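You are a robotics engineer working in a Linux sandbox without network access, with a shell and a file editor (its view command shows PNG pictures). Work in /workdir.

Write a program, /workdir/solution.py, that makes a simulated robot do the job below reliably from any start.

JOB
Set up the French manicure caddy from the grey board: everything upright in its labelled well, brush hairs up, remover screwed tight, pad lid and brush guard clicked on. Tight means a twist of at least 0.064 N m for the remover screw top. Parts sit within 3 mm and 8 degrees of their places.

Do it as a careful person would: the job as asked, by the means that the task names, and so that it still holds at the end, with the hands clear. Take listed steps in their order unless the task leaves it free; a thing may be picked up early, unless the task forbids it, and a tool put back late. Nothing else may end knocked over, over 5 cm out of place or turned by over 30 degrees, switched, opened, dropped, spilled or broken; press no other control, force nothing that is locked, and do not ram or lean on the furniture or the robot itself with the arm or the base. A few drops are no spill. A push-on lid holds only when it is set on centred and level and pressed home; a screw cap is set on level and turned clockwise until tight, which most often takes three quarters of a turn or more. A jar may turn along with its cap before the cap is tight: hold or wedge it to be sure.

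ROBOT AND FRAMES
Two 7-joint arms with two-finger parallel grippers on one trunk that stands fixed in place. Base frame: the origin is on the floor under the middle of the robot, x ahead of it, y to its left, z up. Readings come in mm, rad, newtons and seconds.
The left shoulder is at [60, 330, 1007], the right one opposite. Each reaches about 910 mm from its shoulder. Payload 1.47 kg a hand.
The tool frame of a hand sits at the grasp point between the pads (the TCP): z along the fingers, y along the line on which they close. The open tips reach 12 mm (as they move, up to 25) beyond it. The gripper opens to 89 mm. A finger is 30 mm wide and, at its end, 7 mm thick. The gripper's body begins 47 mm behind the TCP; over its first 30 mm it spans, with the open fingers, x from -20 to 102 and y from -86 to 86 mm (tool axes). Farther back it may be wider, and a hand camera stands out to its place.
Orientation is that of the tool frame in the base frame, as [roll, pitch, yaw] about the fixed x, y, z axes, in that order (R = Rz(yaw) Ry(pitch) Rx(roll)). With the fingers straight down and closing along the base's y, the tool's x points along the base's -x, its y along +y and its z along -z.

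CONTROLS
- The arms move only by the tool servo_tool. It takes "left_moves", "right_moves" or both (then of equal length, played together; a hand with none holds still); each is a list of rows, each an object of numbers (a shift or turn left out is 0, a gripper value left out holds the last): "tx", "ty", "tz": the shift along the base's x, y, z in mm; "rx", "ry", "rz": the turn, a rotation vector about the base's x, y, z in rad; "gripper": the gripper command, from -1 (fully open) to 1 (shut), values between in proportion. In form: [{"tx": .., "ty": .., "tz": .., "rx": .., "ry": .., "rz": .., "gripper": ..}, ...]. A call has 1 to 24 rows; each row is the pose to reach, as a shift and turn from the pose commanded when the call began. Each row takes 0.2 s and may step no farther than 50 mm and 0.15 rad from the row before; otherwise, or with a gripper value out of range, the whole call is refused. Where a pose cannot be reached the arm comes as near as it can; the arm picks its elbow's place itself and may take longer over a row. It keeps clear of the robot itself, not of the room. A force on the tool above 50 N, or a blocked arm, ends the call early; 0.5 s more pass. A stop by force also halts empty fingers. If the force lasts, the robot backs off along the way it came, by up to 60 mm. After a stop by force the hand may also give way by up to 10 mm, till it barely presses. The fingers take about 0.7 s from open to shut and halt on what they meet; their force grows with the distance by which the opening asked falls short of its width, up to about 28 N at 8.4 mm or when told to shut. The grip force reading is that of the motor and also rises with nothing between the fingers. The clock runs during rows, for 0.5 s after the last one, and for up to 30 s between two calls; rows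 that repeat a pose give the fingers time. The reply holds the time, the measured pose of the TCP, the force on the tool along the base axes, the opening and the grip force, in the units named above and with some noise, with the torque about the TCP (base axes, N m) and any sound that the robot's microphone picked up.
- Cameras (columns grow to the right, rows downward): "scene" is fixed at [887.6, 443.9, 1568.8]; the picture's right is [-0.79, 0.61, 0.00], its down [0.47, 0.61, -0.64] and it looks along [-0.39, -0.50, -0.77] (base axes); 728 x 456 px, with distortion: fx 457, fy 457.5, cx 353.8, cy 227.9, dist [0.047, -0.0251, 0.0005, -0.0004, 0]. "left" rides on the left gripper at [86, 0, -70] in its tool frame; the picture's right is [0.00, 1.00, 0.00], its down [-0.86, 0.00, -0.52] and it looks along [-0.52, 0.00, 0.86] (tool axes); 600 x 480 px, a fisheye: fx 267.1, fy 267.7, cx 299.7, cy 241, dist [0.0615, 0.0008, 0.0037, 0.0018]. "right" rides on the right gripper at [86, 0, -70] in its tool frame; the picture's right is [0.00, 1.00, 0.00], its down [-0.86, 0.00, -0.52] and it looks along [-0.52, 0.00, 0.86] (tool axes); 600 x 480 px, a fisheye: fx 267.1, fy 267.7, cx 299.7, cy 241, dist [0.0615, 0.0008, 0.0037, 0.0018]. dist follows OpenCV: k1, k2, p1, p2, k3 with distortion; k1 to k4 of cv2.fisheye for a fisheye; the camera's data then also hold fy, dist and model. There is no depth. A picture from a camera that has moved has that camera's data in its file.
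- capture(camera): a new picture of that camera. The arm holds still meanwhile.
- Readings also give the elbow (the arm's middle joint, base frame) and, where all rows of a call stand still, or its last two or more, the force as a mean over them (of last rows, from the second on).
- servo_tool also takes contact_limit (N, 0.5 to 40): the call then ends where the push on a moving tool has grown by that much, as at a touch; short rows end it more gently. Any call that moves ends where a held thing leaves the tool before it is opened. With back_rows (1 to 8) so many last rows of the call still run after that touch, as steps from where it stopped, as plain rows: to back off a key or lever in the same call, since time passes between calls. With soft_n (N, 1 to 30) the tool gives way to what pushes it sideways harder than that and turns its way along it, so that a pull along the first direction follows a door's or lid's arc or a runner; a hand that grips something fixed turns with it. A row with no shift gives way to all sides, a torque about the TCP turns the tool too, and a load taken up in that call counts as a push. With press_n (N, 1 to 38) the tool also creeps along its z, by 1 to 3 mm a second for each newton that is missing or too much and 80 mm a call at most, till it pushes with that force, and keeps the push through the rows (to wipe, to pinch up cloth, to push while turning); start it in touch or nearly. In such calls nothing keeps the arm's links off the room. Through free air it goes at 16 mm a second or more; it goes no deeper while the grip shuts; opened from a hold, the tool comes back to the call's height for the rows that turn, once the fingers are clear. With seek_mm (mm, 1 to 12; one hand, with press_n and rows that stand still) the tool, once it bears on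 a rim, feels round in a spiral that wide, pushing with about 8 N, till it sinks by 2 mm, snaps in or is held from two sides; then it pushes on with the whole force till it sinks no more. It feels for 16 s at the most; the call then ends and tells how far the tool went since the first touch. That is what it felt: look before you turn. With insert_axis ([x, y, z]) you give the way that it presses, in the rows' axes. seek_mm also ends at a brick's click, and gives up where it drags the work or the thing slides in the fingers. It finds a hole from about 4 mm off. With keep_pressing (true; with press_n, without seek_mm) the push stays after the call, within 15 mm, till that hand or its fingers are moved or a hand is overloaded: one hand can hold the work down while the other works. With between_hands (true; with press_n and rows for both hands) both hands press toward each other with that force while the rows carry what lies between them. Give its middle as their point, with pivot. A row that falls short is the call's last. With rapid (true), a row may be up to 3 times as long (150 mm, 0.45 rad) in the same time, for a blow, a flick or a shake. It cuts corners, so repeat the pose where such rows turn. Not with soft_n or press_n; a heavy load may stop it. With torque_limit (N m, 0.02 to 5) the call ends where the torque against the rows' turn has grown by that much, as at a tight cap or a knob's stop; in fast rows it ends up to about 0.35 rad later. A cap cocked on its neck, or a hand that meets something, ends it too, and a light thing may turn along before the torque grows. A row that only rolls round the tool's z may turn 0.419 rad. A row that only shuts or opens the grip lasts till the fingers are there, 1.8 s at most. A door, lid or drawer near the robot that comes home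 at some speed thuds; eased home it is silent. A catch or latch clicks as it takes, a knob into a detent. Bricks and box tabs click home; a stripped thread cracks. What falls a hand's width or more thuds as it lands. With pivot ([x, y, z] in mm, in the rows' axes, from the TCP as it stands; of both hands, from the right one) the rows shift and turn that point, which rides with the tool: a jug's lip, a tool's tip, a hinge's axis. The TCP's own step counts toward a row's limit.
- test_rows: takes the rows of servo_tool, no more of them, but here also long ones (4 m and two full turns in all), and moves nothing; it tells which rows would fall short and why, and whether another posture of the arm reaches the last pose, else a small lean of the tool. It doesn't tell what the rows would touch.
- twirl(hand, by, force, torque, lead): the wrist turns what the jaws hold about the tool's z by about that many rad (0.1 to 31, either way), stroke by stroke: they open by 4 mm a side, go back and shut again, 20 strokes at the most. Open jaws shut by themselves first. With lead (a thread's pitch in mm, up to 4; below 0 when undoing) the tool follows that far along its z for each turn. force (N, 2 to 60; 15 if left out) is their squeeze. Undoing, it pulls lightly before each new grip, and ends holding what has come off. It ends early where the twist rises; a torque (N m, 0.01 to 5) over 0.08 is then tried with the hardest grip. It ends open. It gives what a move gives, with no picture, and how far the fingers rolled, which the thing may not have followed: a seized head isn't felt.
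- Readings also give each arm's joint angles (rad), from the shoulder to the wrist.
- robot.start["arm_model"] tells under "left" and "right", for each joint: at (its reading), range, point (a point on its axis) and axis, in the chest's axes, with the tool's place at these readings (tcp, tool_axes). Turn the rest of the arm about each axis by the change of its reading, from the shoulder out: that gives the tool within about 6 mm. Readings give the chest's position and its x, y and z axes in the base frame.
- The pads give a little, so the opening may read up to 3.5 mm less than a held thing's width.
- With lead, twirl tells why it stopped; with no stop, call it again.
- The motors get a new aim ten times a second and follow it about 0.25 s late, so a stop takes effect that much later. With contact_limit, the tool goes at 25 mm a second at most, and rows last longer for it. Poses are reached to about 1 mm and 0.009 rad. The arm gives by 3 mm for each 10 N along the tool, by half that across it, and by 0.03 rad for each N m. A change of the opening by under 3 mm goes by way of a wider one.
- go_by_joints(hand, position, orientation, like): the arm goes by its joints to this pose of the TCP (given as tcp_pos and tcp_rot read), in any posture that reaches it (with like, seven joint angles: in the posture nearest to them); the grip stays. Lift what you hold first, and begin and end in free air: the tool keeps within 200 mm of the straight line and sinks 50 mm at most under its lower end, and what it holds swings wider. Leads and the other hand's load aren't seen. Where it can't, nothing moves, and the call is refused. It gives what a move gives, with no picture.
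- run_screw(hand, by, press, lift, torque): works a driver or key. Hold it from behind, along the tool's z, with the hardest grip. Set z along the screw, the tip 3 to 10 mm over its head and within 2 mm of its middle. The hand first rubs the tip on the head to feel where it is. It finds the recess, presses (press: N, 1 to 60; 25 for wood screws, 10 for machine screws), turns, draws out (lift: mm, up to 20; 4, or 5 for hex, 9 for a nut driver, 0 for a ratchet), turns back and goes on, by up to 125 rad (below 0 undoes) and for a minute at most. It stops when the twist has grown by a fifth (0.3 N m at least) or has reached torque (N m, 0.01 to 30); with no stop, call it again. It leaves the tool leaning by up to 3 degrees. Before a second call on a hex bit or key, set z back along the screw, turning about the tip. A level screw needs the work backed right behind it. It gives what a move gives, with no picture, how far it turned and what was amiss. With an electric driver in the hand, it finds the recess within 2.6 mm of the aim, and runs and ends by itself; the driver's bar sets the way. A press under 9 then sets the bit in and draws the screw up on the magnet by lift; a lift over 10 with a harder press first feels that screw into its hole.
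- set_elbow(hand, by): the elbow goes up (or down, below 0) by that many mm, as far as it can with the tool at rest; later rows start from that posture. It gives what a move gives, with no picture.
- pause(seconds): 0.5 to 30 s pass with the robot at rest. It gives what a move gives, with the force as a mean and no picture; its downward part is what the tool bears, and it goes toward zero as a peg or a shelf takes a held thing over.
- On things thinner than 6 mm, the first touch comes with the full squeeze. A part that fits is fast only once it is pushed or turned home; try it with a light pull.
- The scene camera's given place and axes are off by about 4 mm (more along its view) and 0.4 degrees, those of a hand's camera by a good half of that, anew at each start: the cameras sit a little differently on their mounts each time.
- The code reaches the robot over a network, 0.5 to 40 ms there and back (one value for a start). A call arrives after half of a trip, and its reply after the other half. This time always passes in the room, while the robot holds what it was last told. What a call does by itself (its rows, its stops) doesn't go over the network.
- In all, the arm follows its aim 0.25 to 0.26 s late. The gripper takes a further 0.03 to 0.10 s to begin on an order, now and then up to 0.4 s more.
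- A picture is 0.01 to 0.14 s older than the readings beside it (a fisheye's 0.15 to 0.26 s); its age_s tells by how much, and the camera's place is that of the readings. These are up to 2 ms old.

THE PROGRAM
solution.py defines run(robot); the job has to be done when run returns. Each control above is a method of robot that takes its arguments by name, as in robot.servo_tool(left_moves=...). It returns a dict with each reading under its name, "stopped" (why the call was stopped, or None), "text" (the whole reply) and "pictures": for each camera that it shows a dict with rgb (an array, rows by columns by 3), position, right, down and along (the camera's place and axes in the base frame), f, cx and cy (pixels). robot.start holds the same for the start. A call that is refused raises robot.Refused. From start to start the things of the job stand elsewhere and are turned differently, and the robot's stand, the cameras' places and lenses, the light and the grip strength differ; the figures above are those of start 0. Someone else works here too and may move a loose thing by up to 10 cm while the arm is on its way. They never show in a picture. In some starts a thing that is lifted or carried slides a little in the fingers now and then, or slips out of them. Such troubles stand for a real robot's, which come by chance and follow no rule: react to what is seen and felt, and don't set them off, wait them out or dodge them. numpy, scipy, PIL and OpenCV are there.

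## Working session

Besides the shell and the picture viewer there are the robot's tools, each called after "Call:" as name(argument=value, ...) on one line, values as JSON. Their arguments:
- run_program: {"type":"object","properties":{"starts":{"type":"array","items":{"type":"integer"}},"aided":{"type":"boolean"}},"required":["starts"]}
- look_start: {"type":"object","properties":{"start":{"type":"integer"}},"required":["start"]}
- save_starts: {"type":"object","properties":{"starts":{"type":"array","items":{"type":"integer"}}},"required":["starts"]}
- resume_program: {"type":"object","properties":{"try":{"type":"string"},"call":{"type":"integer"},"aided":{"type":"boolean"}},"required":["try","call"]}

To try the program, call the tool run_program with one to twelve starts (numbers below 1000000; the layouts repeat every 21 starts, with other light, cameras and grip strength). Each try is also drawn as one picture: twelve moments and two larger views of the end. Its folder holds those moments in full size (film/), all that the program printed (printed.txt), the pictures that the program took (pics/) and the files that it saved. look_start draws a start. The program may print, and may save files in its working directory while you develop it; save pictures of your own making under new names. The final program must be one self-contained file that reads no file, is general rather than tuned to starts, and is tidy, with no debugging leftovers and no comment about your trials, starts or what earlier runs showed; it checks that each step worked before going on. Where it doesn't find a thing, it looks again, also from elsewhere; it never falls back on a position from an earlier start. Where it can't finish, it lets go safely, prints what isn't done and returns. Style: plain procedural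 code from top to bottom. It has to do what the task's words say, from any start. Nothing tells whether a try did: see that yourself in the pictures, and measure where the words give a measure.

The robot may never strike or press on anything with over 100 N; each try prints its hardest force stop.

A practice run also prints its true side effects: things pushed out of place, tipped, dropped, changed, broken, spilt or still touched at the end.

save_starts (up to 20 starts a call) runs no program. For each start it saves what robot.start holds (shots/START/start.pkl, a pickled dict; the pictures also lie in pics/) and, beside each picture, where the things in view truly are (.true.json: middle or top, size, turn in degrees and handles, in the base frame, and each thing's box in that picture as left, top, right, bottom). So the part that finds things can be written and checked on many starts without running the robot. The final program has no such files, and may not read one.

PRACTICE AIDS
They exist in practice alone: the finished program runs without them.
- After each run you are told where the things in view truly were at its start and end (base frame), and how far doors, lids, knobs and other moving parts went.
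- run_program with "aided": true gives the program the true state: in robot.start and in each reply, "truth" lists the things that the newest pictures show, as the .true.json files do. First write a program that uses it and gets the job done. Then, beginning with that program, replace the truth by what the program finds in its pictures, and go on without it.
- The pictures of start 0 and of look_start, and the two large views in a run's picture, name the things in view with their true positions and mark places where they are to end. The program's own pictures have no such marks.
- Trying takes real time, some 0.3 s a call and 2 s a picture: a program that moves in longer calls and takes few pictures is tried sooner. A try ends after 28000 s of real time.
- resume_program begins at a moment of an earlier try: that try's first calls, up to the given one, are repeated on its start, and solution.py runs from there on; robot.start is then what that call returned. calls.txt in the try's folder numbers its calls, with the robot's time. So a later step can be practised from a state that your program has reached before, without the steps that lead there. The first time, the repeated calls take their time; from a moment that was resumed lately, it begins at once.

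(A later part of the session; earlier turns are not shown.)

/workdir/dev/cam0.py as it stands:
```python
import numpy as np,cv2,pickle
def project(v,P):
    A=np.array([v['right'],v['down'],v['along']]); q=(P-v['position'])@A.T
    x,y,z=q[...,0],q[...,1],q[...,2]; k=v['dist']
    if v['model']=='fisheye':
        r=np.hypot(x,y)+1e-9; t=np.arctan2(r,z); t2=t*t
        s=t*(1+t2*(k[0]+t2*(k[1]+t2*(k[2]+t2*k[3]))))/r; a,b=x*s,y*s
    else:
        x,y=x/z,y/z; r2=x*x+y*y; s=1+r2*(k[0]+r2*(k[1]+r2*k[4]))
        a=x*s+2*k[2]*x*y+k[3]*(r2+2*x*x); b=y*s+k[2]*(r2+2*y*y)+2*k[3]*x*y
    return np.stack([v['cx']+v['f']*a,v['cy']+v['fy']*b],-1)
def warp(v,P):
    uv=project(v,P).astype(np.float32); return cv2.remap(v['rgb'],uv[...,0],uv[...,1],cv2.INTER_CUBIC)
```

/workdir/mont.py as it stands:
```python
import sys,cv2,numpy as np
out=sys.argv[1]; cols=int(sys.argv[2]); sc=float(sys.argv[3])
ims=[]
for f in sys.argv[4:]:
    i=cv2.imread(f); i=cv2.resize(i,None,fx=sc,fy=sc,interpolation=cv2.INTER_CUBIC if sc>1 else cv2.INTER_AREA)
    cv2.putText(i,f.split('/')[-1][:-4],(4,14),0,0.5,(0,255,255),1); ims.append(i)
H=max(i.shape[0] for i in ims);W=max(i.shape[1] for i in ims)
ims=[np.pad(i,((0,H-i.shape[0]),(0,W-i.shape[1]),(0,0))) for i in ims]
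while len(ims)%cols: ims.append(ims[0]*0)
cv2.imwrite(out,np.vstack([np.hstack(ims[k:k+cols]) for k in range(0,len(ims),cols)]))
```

View /workdir/pics/b.png

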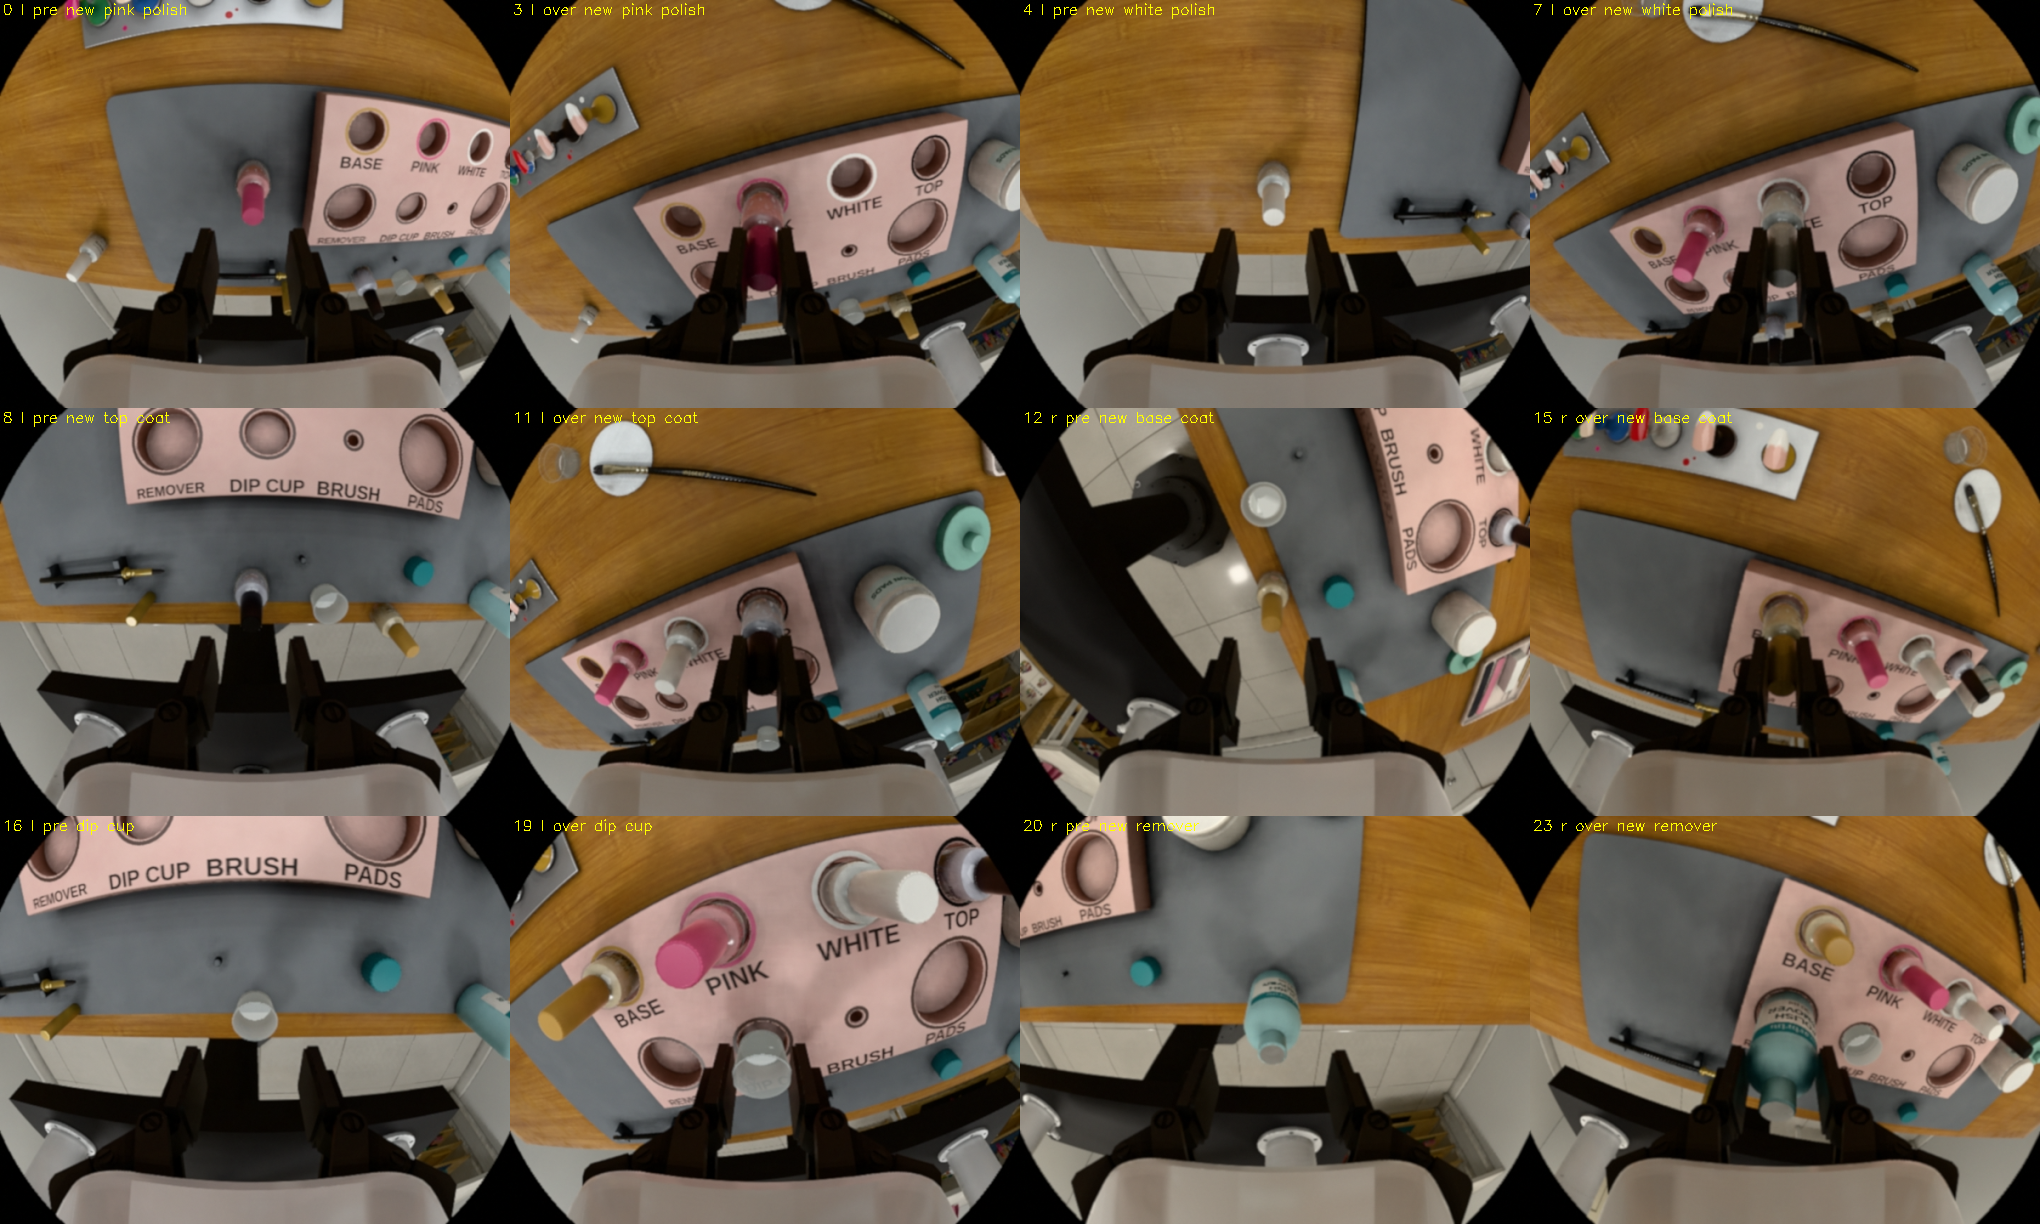

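View /workdir/pics/a.png

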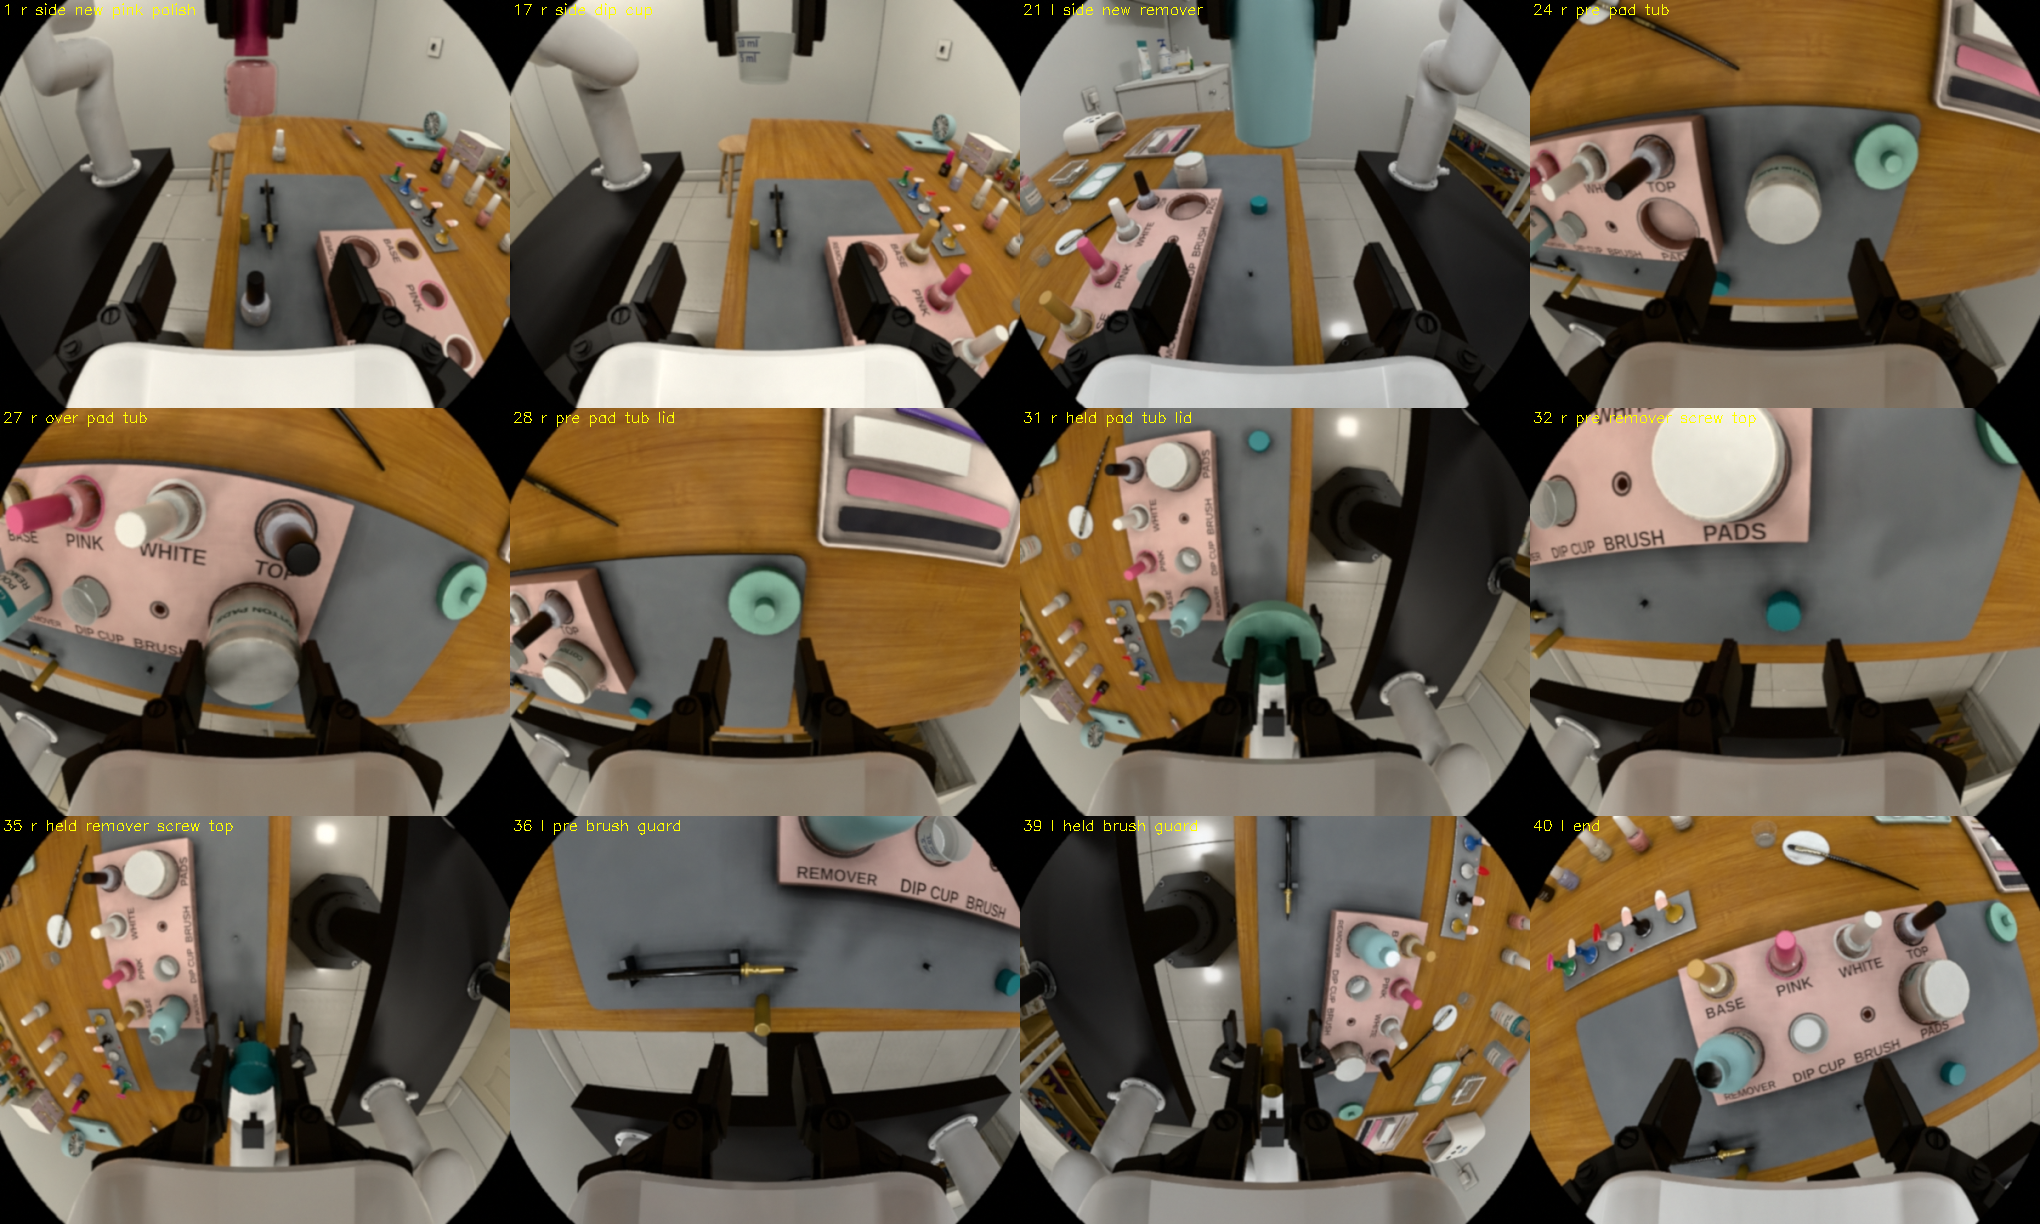

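```bash
cd /workdir; python3 - <<'E'
import pickle,numpy as np
from scipy.spatial.transform import Rotation as Rot
np.set_printoptions(suppress=True,precision=2,linewidth=170)
s=pickle.load(open('shots/0/start.pkl','rb'))
print(s.keys())
m=s['arm_model']['left']
print(m)
M=np.array([[0,1,0],[-.8562,0,-.5166],[-.5166,0,.8562]]).T
for r in ['005_start0','006_start3']:
  V=pickle.load(open(f'runs/{r}/views.pkl','rb'))
  for v in V[:22]:
    if v['cam']=='scene': continue
    t,R=v['tcp'][v['cam']]; A=np.array([v['right'],v['down'],v['along']]).T
    print(v['cam'][0],v['tag'][:6],t,R.T@(v['position']-t),1000*Rot.from_matrix(R.T@A@M.T).as_rotvec(),v.get('age_s'))
E
```

```text
dict_keys(['stopped', 'text', 'time_s', 'left_tcp_pos', 'left_tcp_rot', 'left_force', 'left_moment', 'left_grip_width', 'left_finger_force', 'left_joint angles', 'left_elbow', 'right_tcp_pos', 'right_tcp_rot', 'right_force', 'right_moment', 'right_grip_width', 'right_finger_force', 'right_joint angles', 'right_elbow', 'chest position', 'chest axes', 'pictures', 'arm_model'])
{'at': [1.06692, -0.44925, -0.39497, 2.05582, -0.16825, 1.50535, -2.42304], 'range': [[-3.05433, 3.05433], [-2.02458, 2.05949], [-3.05433, 3.05433], [-0.05236, 3.15905], [-3.05433, 3.05433], [-1.65806, 3.10669], [-3.05433, 3.05433]], 'point': [[60.0, 330.0, 0.0], [60.0, 330.0, 0.0], [-1.4, 441.4, 263.9], [37.3, 412.9, 285.0], [306.8, 194.4, 338.9], [306.8, 194.4, 338.9], [364.0, 144.3, 241.9]], 'axis': [[0.0, 0.0, -1.0], [0.8757, 0.4828, 0.0], [0.2097, -0.3803, -0.9008], [0.641, 0.7492, -0.1671], [-0.751, 0.6571, 0.0653], [0.6585, 0.7526, 0.0], [0.0, 0.0001, 1.0]], 'slides': [False, False, False, False, False, False, False], 'tcp': [364.1, 144.3, 92.1], 'tool_axes': [[-1.0, 0.0002, 0.0], [0.0002, 1.0, -0.0001], [0.0, -0.0001, -1.0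]]}
r cal [ 611.5 -114.   902.3] [ 85.87   0.   -71.08] [-1.15 -0.4  -0.8 ] 0.208
r cal [616.8 -98.8 899.7] [ 85.81  -0.23 -71.12] [ 0.84  0.54 -0.16] 0.194
r cal [ 623.8 -123.1  900.2] [ 85.78  -0.21 -70.8 ] [-1.33 -1.85 -0.89] 0.191
r cal [ 596.6 -118.9  899.5] [ 86.17   0.15 -70.46] [-0.95 -0.69 -0.34] 0.208
r cal [ 574.3 -144.1  985.8] [ 86.03   0.16 -70.96] [-0.67  0.02 -0.62] 0.203
r cal [ 625.2 -107.9  899.9] [ 85.7   -0.05 -70.9 ] [-1.08  0.96 -0.31] 0.199
r obj [ 583.1 -331.3  905.9] [ 85.93  -0.09 -70.92] [-0.12  0.19 -1.04] 0.195
r obj [ 501.9 -298.9  904.9] [ 85.84  -0.16 -71.04] [-1.42  1.09  0.26] 0.18
r obj [ 479.8 -329.8  899.9] [ 86.18   0.22 -70.58] [-0.96  0.34 -0.49] 0.198
r obj [ 530.7 -330.9  830.9] [ 86.15  -0.34 -70.81] [-0.59  0.99 -0.79] 0.192
l cal [617.5 -78.7 901. ] [ 85.6   -0.99 -69.97] [ 0.6   0.42 -0.11] 0.186
l cal [630.7 -71.8 900.5] [ 84.92  -0.26 -70.01] [0.78 0.98 1.05] 0.173
l cal [615.3 -93.1 899.4] [ 86.18  -0.25 -69.84] [-1.79 -0.89 -0.38] 0.166
l cal [603.6 -68.  900.7] [ 85.58  -0.8  -70.02] [-0.43 -0.4   0.3 ] 0.197
l cal [571.  -61.6 986.5] [ 85.69  -0.66 -69.85] [-0.43  1.42 -0.4 ] 0.182
l cal [628.1 -86.5 899.6] [ 85.59  -0.56 -69.96] [1.14 0.04 0.09] 0.168
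l obj [562.4 199.1 905.6] [ 86.15  -0.23 -69.78] [ 0.35  1.08 -0.05] 0.188
l obj [483.3  99.7 875.7] [ 85.97  -0.41 -69.66] [-0.96  0.58 -0.22] 0.173
l grip [519.9 329.8 899.9] [ 86.    -0.34 -70.  ] [-1.05  0.    0.57] 0.17
l grip [519.9 329.8 899.9] [ 86.    -0.34 -70.  ] [-1.07  0.    0.61] 0.188
l grip [519.9 329.8 899.9] [ 86.    -0.34 -70.  ] [-1.05  0.    0.57] 0.195
l pre ne [540.  136.1 889.6] [ 86.32   0.43 -70.35] [1.69 0.47 0.89] 0.235
r side n [399.1 -46.2 890.9] [ 86.38  -0.17 -70.3 ] [-2.68 -0.36  0.41] 0.189
l held n [ 398.5   19.8 1019.5] [ 85.4    0.49 -70.1 ] [1.07 1.08 1.  ] 0.228
l over n [589.9 -16.6 868.9] [ 86.1    0.19 -70.27] [ 0.94 -0.89  0.07] 0.231
l pre ne [451.7 339.5 883.2] [ 86.2    0.41 -70.1 ] [ 1.99 -0.81  1.42] 0.211
r side n [398.6 -45.5 892.2] [ 86.19   0.28 -70.27] [-1.34  0.43  0.43] 0.189
l held n [ 400.4   19.9 1019.1] [ 85.69   0.37 -69.86] [-0.06 -0.12  0.96] 0.218
l over n [589.5 -83.1 869.5] [ 85.87  -0.27 -69.73] [ 0.52 -2.6   1.24] 0.211
l pre ne [401.   -6.5 890.5] [ 86.34   0.19 -70.13] [ 1.31 -0.92  0.51] 0.212
r side n [399.1 -46.4 891.2] [ 85.92  -0.12 -70.57] [-0.61  0.16  0.34] 0.176
l held n [ 399.1   20.8 1020.1] [ 85.65   0.69 -70.07] [1.08 0.25 0.66] 0.238
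l over n [ 589.6 -149.6  869.4] [ 86.35   0.18 -70.  ] [ 1.61 -1.52  1.39] 0.228
r pre ne [ 365.6 -149.7  885.1] [ 85.67  -0.02 -70.69] [ 0.81 -0.52  0.64] 0.164
l side n [400.3  47.3 891.9] [ 85.17  -0.44 -69.87] [-0.11 -2.07 -0.42] 0.209
r held n [ 400.7  -20.9 1020.6] [ 85.55  -0.33 -70.57] [-1.03 -1.14 -0.11] 0.174
r over n [590.3  49.6 869. ] [ 85.59  -0.09 -70.67] [ 0.91 -0.62  0.74] 0.166
l pre di [386.9 -74.5 859. ] [ 85.96   0.06 -70.17] [ 0.69 -0.45 -0.02] 0.239
r side d [399.4 -45.7 899.7] [ 86.02  -0.08 -70.58] [-2.42  0.13  0.46] 0.179
l held d [ 400.7   19.3 1019.3] [ 85.39   0.88 -70.15] [0.18 0.53 2.07] 0.208
l over d [520.3 -16.5 838.5] [ 86.37  -0.06 -70.06] [ 0.96 -2.28  1.54] 0.228
r pre ne [ 394.7 -295.9  896.9] [ 85.76   0.04 -70.57] [-0.02 -1.46 -0.2 ] 0.165
l side n [399.   46.5 898.1] [ 85.72  -0.43 -70.03] [-0.93 -0.78 -0.05] 0.235
```

```bash
cd /workdir; python3 mont.py pics/a.png 4 0.7 $(for i in 1 2 4 5 6 7 8 9 10 11 12 13; do echo shots/$i/pics/000_scene.png; done)
```

```text
(no output)
```

View /workdir/pics/a.png

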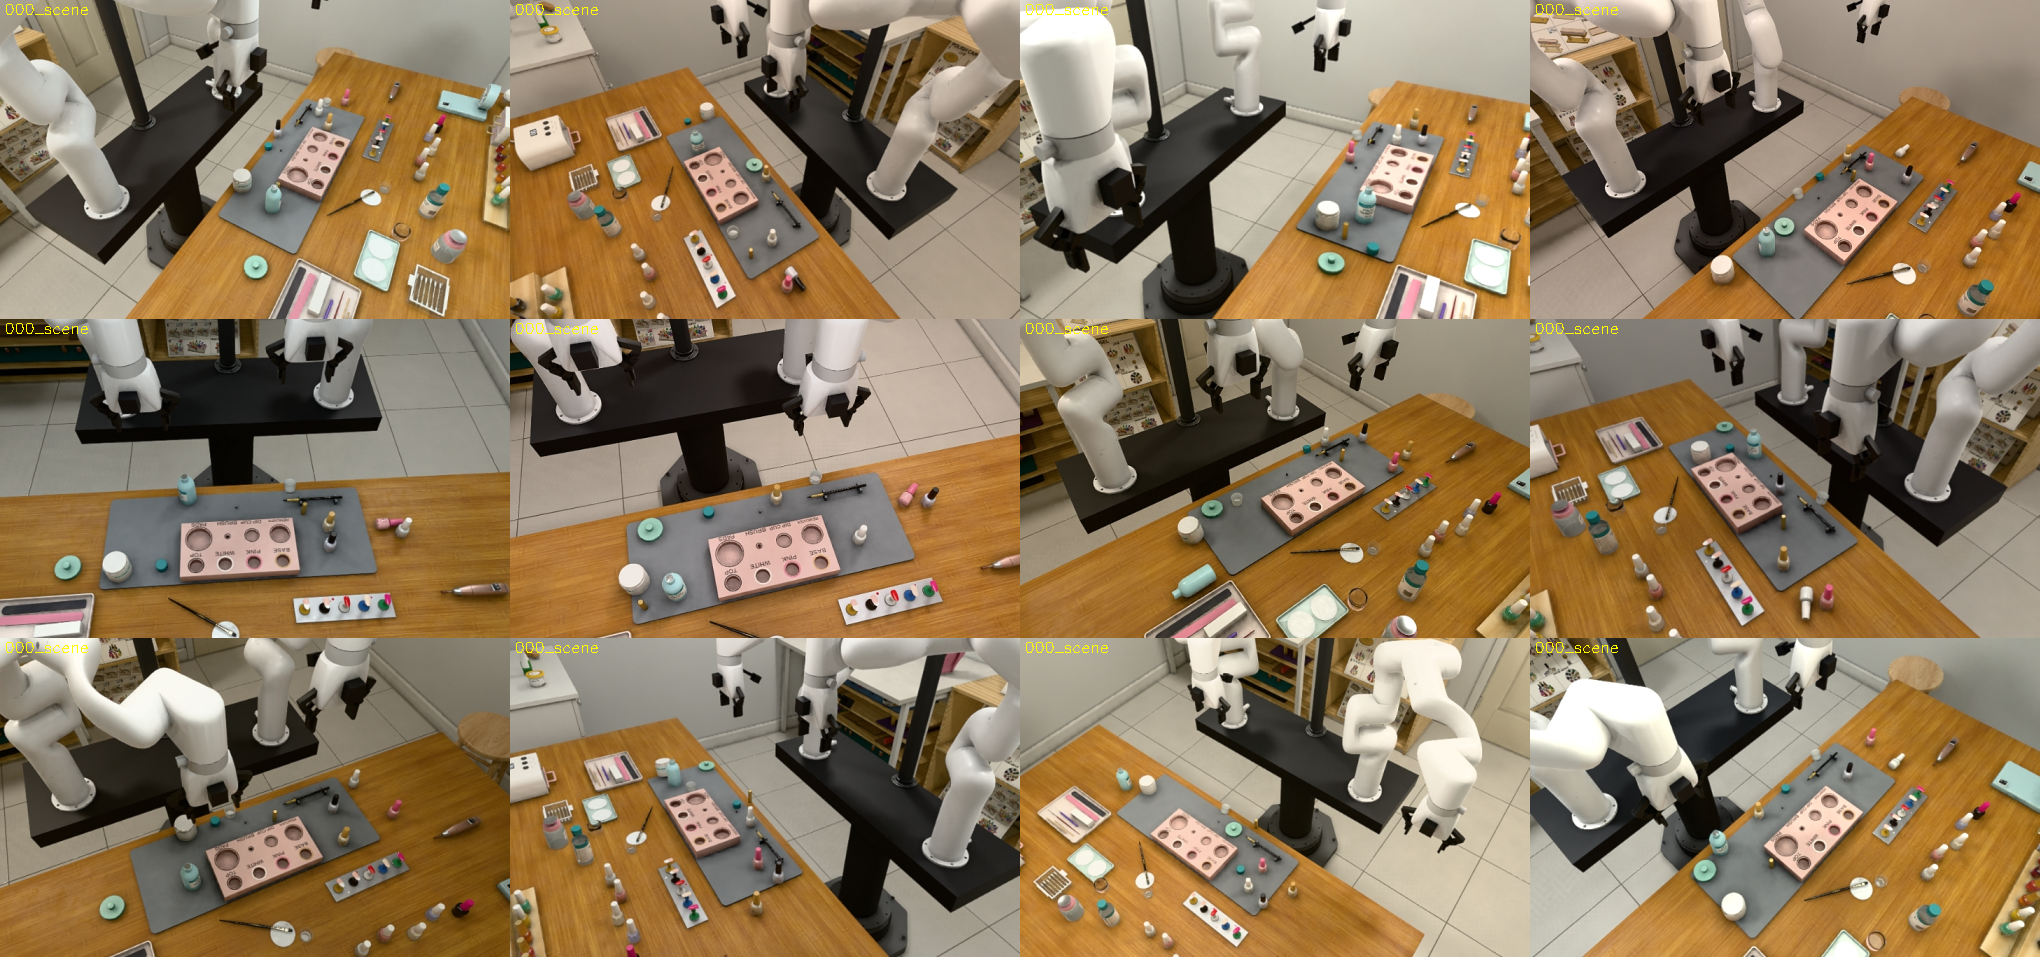

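```bash
cd /workdir; python3 - <<'E'
import sys; sys.path.insert(0,'dev')
from cam0 import *
V=pickle.load(open('runs/005_start0/views.pkl','rb'))
out=[]
for i in (1,11):
  v=V[i]
  xs=np.arange(735,560,-0.33); ys=np.arange(55,-255,-0.33)
  P=np.stack(np.broadcast_arrays(xs[:,None],ys[None,:],796.),-1)
  out.append(warp(v,P)[...,::-1])
V=pickle.load(open('runs/006_start3/views.pkl','rb'))
for i in (16,19):
  v=V[i]
  xs=np.arange(635,460,-0.33); ys=np.arange(105,-205,-0.33)
  P=np.stack(np.broadcast_arrays(xs[:,None],ys[None,:],796.),-1)
  out.append(warp(v,P)[...,::-1])
cv2.imwrite('pics/a.png',np.vstack([np.hstack(out[:2]),np.hstack(out[2:])]))
E
```

```text
(no output)
```

View /workdir/pics/a.png

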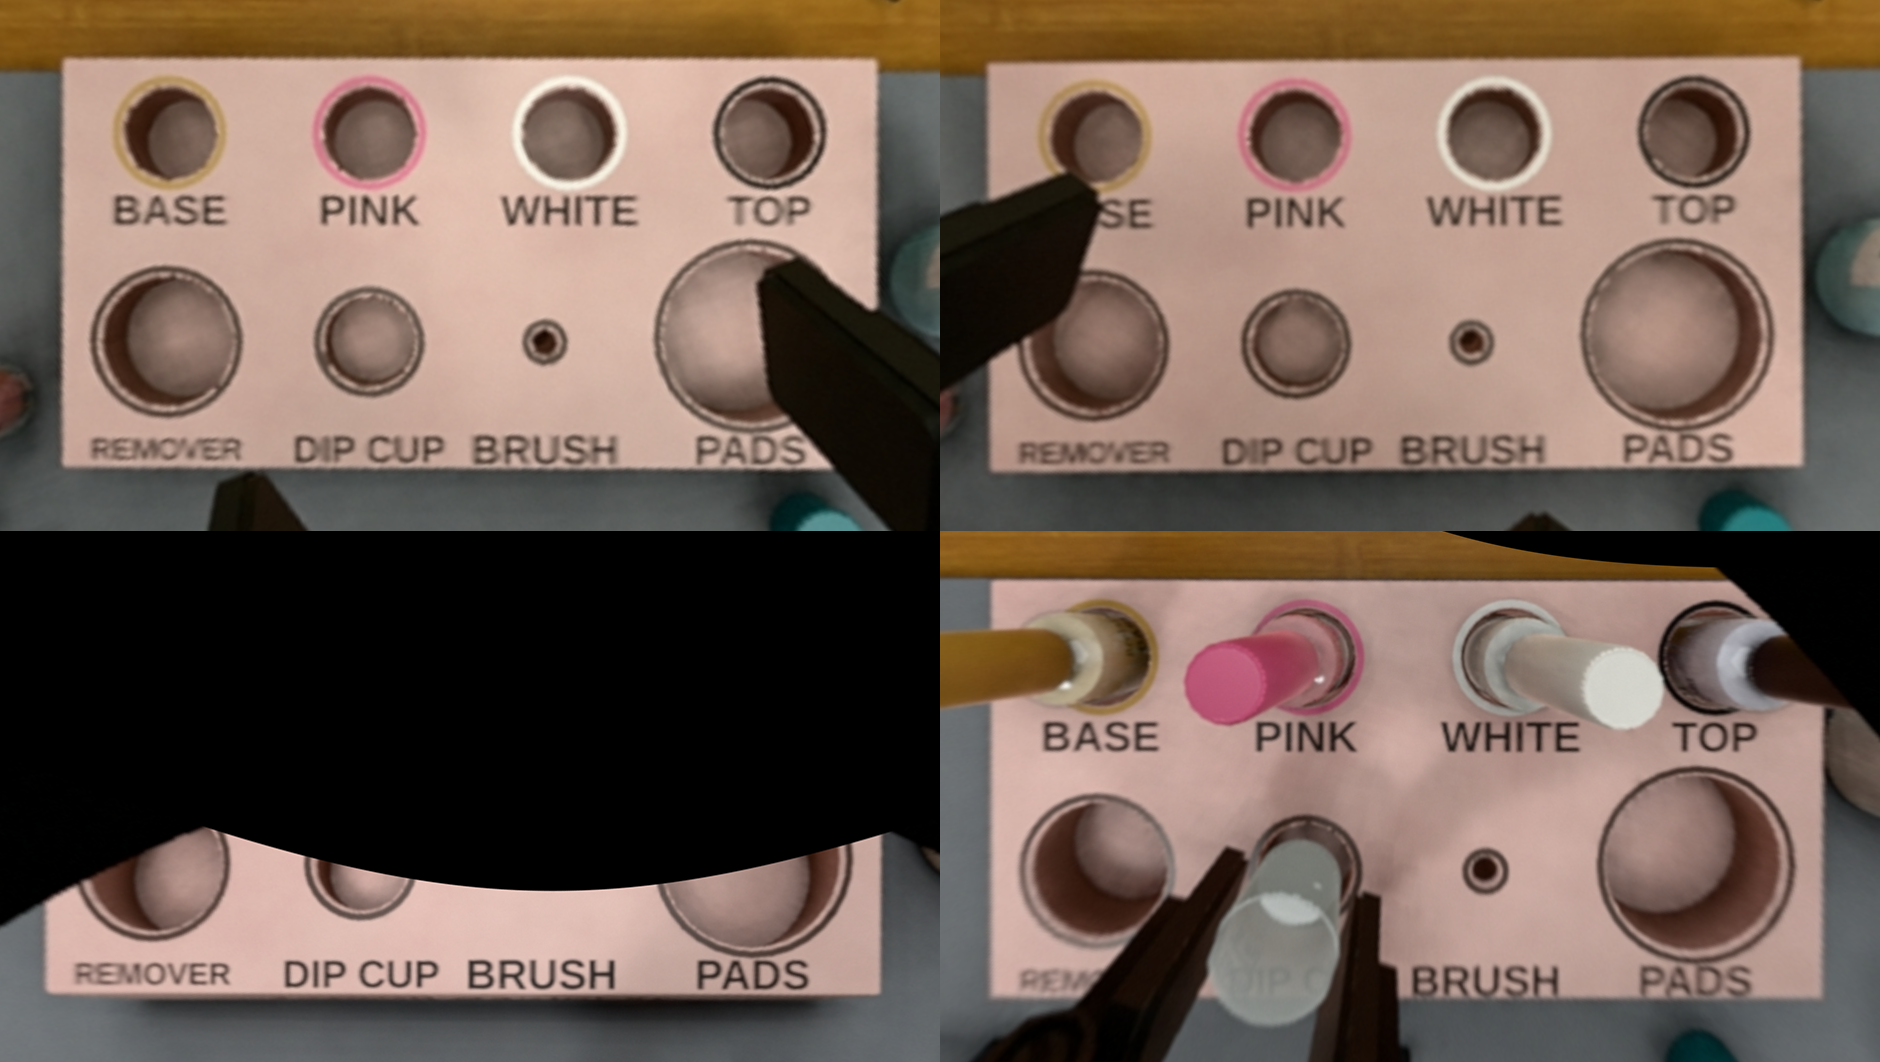

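```bash
cd /workdir; cat > dev/gm.py <<'E'
import sys; sys.path.insert(0,'dev')
from cam0 import *
def tip(w): return 55*np.sqrt(1-((35.46-(89-w)/2)/55)**2)-30
def boxes(w):
    t=tip(w); h=w/2; B=[(-38,38,-62,62,-160,-72),(62,104,-22,22,-92,-48),(30,90,-22,22,-125,-80),(-46,46,-46,46,-290,-150)]
    for a,b,c,d,x in [(h,h+7.5,t-9,t,15),(h,h+14,t-40,t-8,15),(h+4,h+34,t-62,t-38,17),(15,max(h+36,58),-75,t-58,19)]:
        B+=[(-x,x,a,b,c,d),(-x,x,-b,-a,c,d)]
    return B
def draw(im,v,hand,sc):
    p,R=v['tcp'][hand]
    for b in boxes(v['width'][hand]):
        C=np.array([[x,y,z] for x in b[:2] for y in b[2:4] for z in b[4:]],float)
        for i in range(8):
            for j in range(i):
                if bin(i^j).count('1')==1:
                    P=p+(C[i]+np.linspace(0,1,12)[:,None]*(C[j]-C[i]))@R.T
                    if ((P-v['position'])@v['along']).min()<5: continue
                    cv2.polylines(im,[np.int32((project(v,P)+.5)*sc)],False,(0,255,0),1)
out=[]
for r,i,h in [('007_start3',10,'left'),('009_start3',11,'left'),('006_start3',0,'left'),('005_start0',1,'right'),('006_start3',19,'left'),('006_start3',38,'left')]:
    v=pickle.load(open(f'runs/{r}/views.pkl','rb'))[i]
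    im=cv2.resize(np.uint8(255*(v['rgb'][...,::-1]/255.)**.55),None,fx=1.15,fy=1.15); draw(im,v,h,1.15); out.append(im)
cv2.imwrite('pics/a.png',np.vstack([np.hstack(out[:3]),np.hstack(out[3:])]))
out=[]
for s,h in [(4,'right'),(1,'left'),(9,'left'),(2,'left'),(12,'left'),(13,'right')]:
    st=pickle.load(open(f'shots/{s}/start.pkl','rb')); v=dict(st['pictures']['scene'])
    from scipy.spatial.transform import Rotation as Rot
    v['tcp']={h:(np.array(st[h+'_tcp_pos']),Rot.from_euler('xyz',st[h+'_tcp_rot']).as_matrix())}; v['width']={h:89}
    im=cv2.resize(np.uint8(255*(v['rgb'][...,::-1]/255.)**.7),None,fx=2,fy=2); draw(im,v,h,2)
    u=np.int32(project(v,v['tcp'][h][0]+[0,0,90])*2); im=np.pad(im,((400,400),(400,400),(0,0)))
    out.append(im[u[1]+150:u[1]+650,u[0]+150:u[0]+650])
cv2.imwrite('pics/b.png',np.vstack([np.hstack(out[:3]),np.hstack(out[3:])]))
E
python3 dev/gm.py
```

```text
(no output)
```

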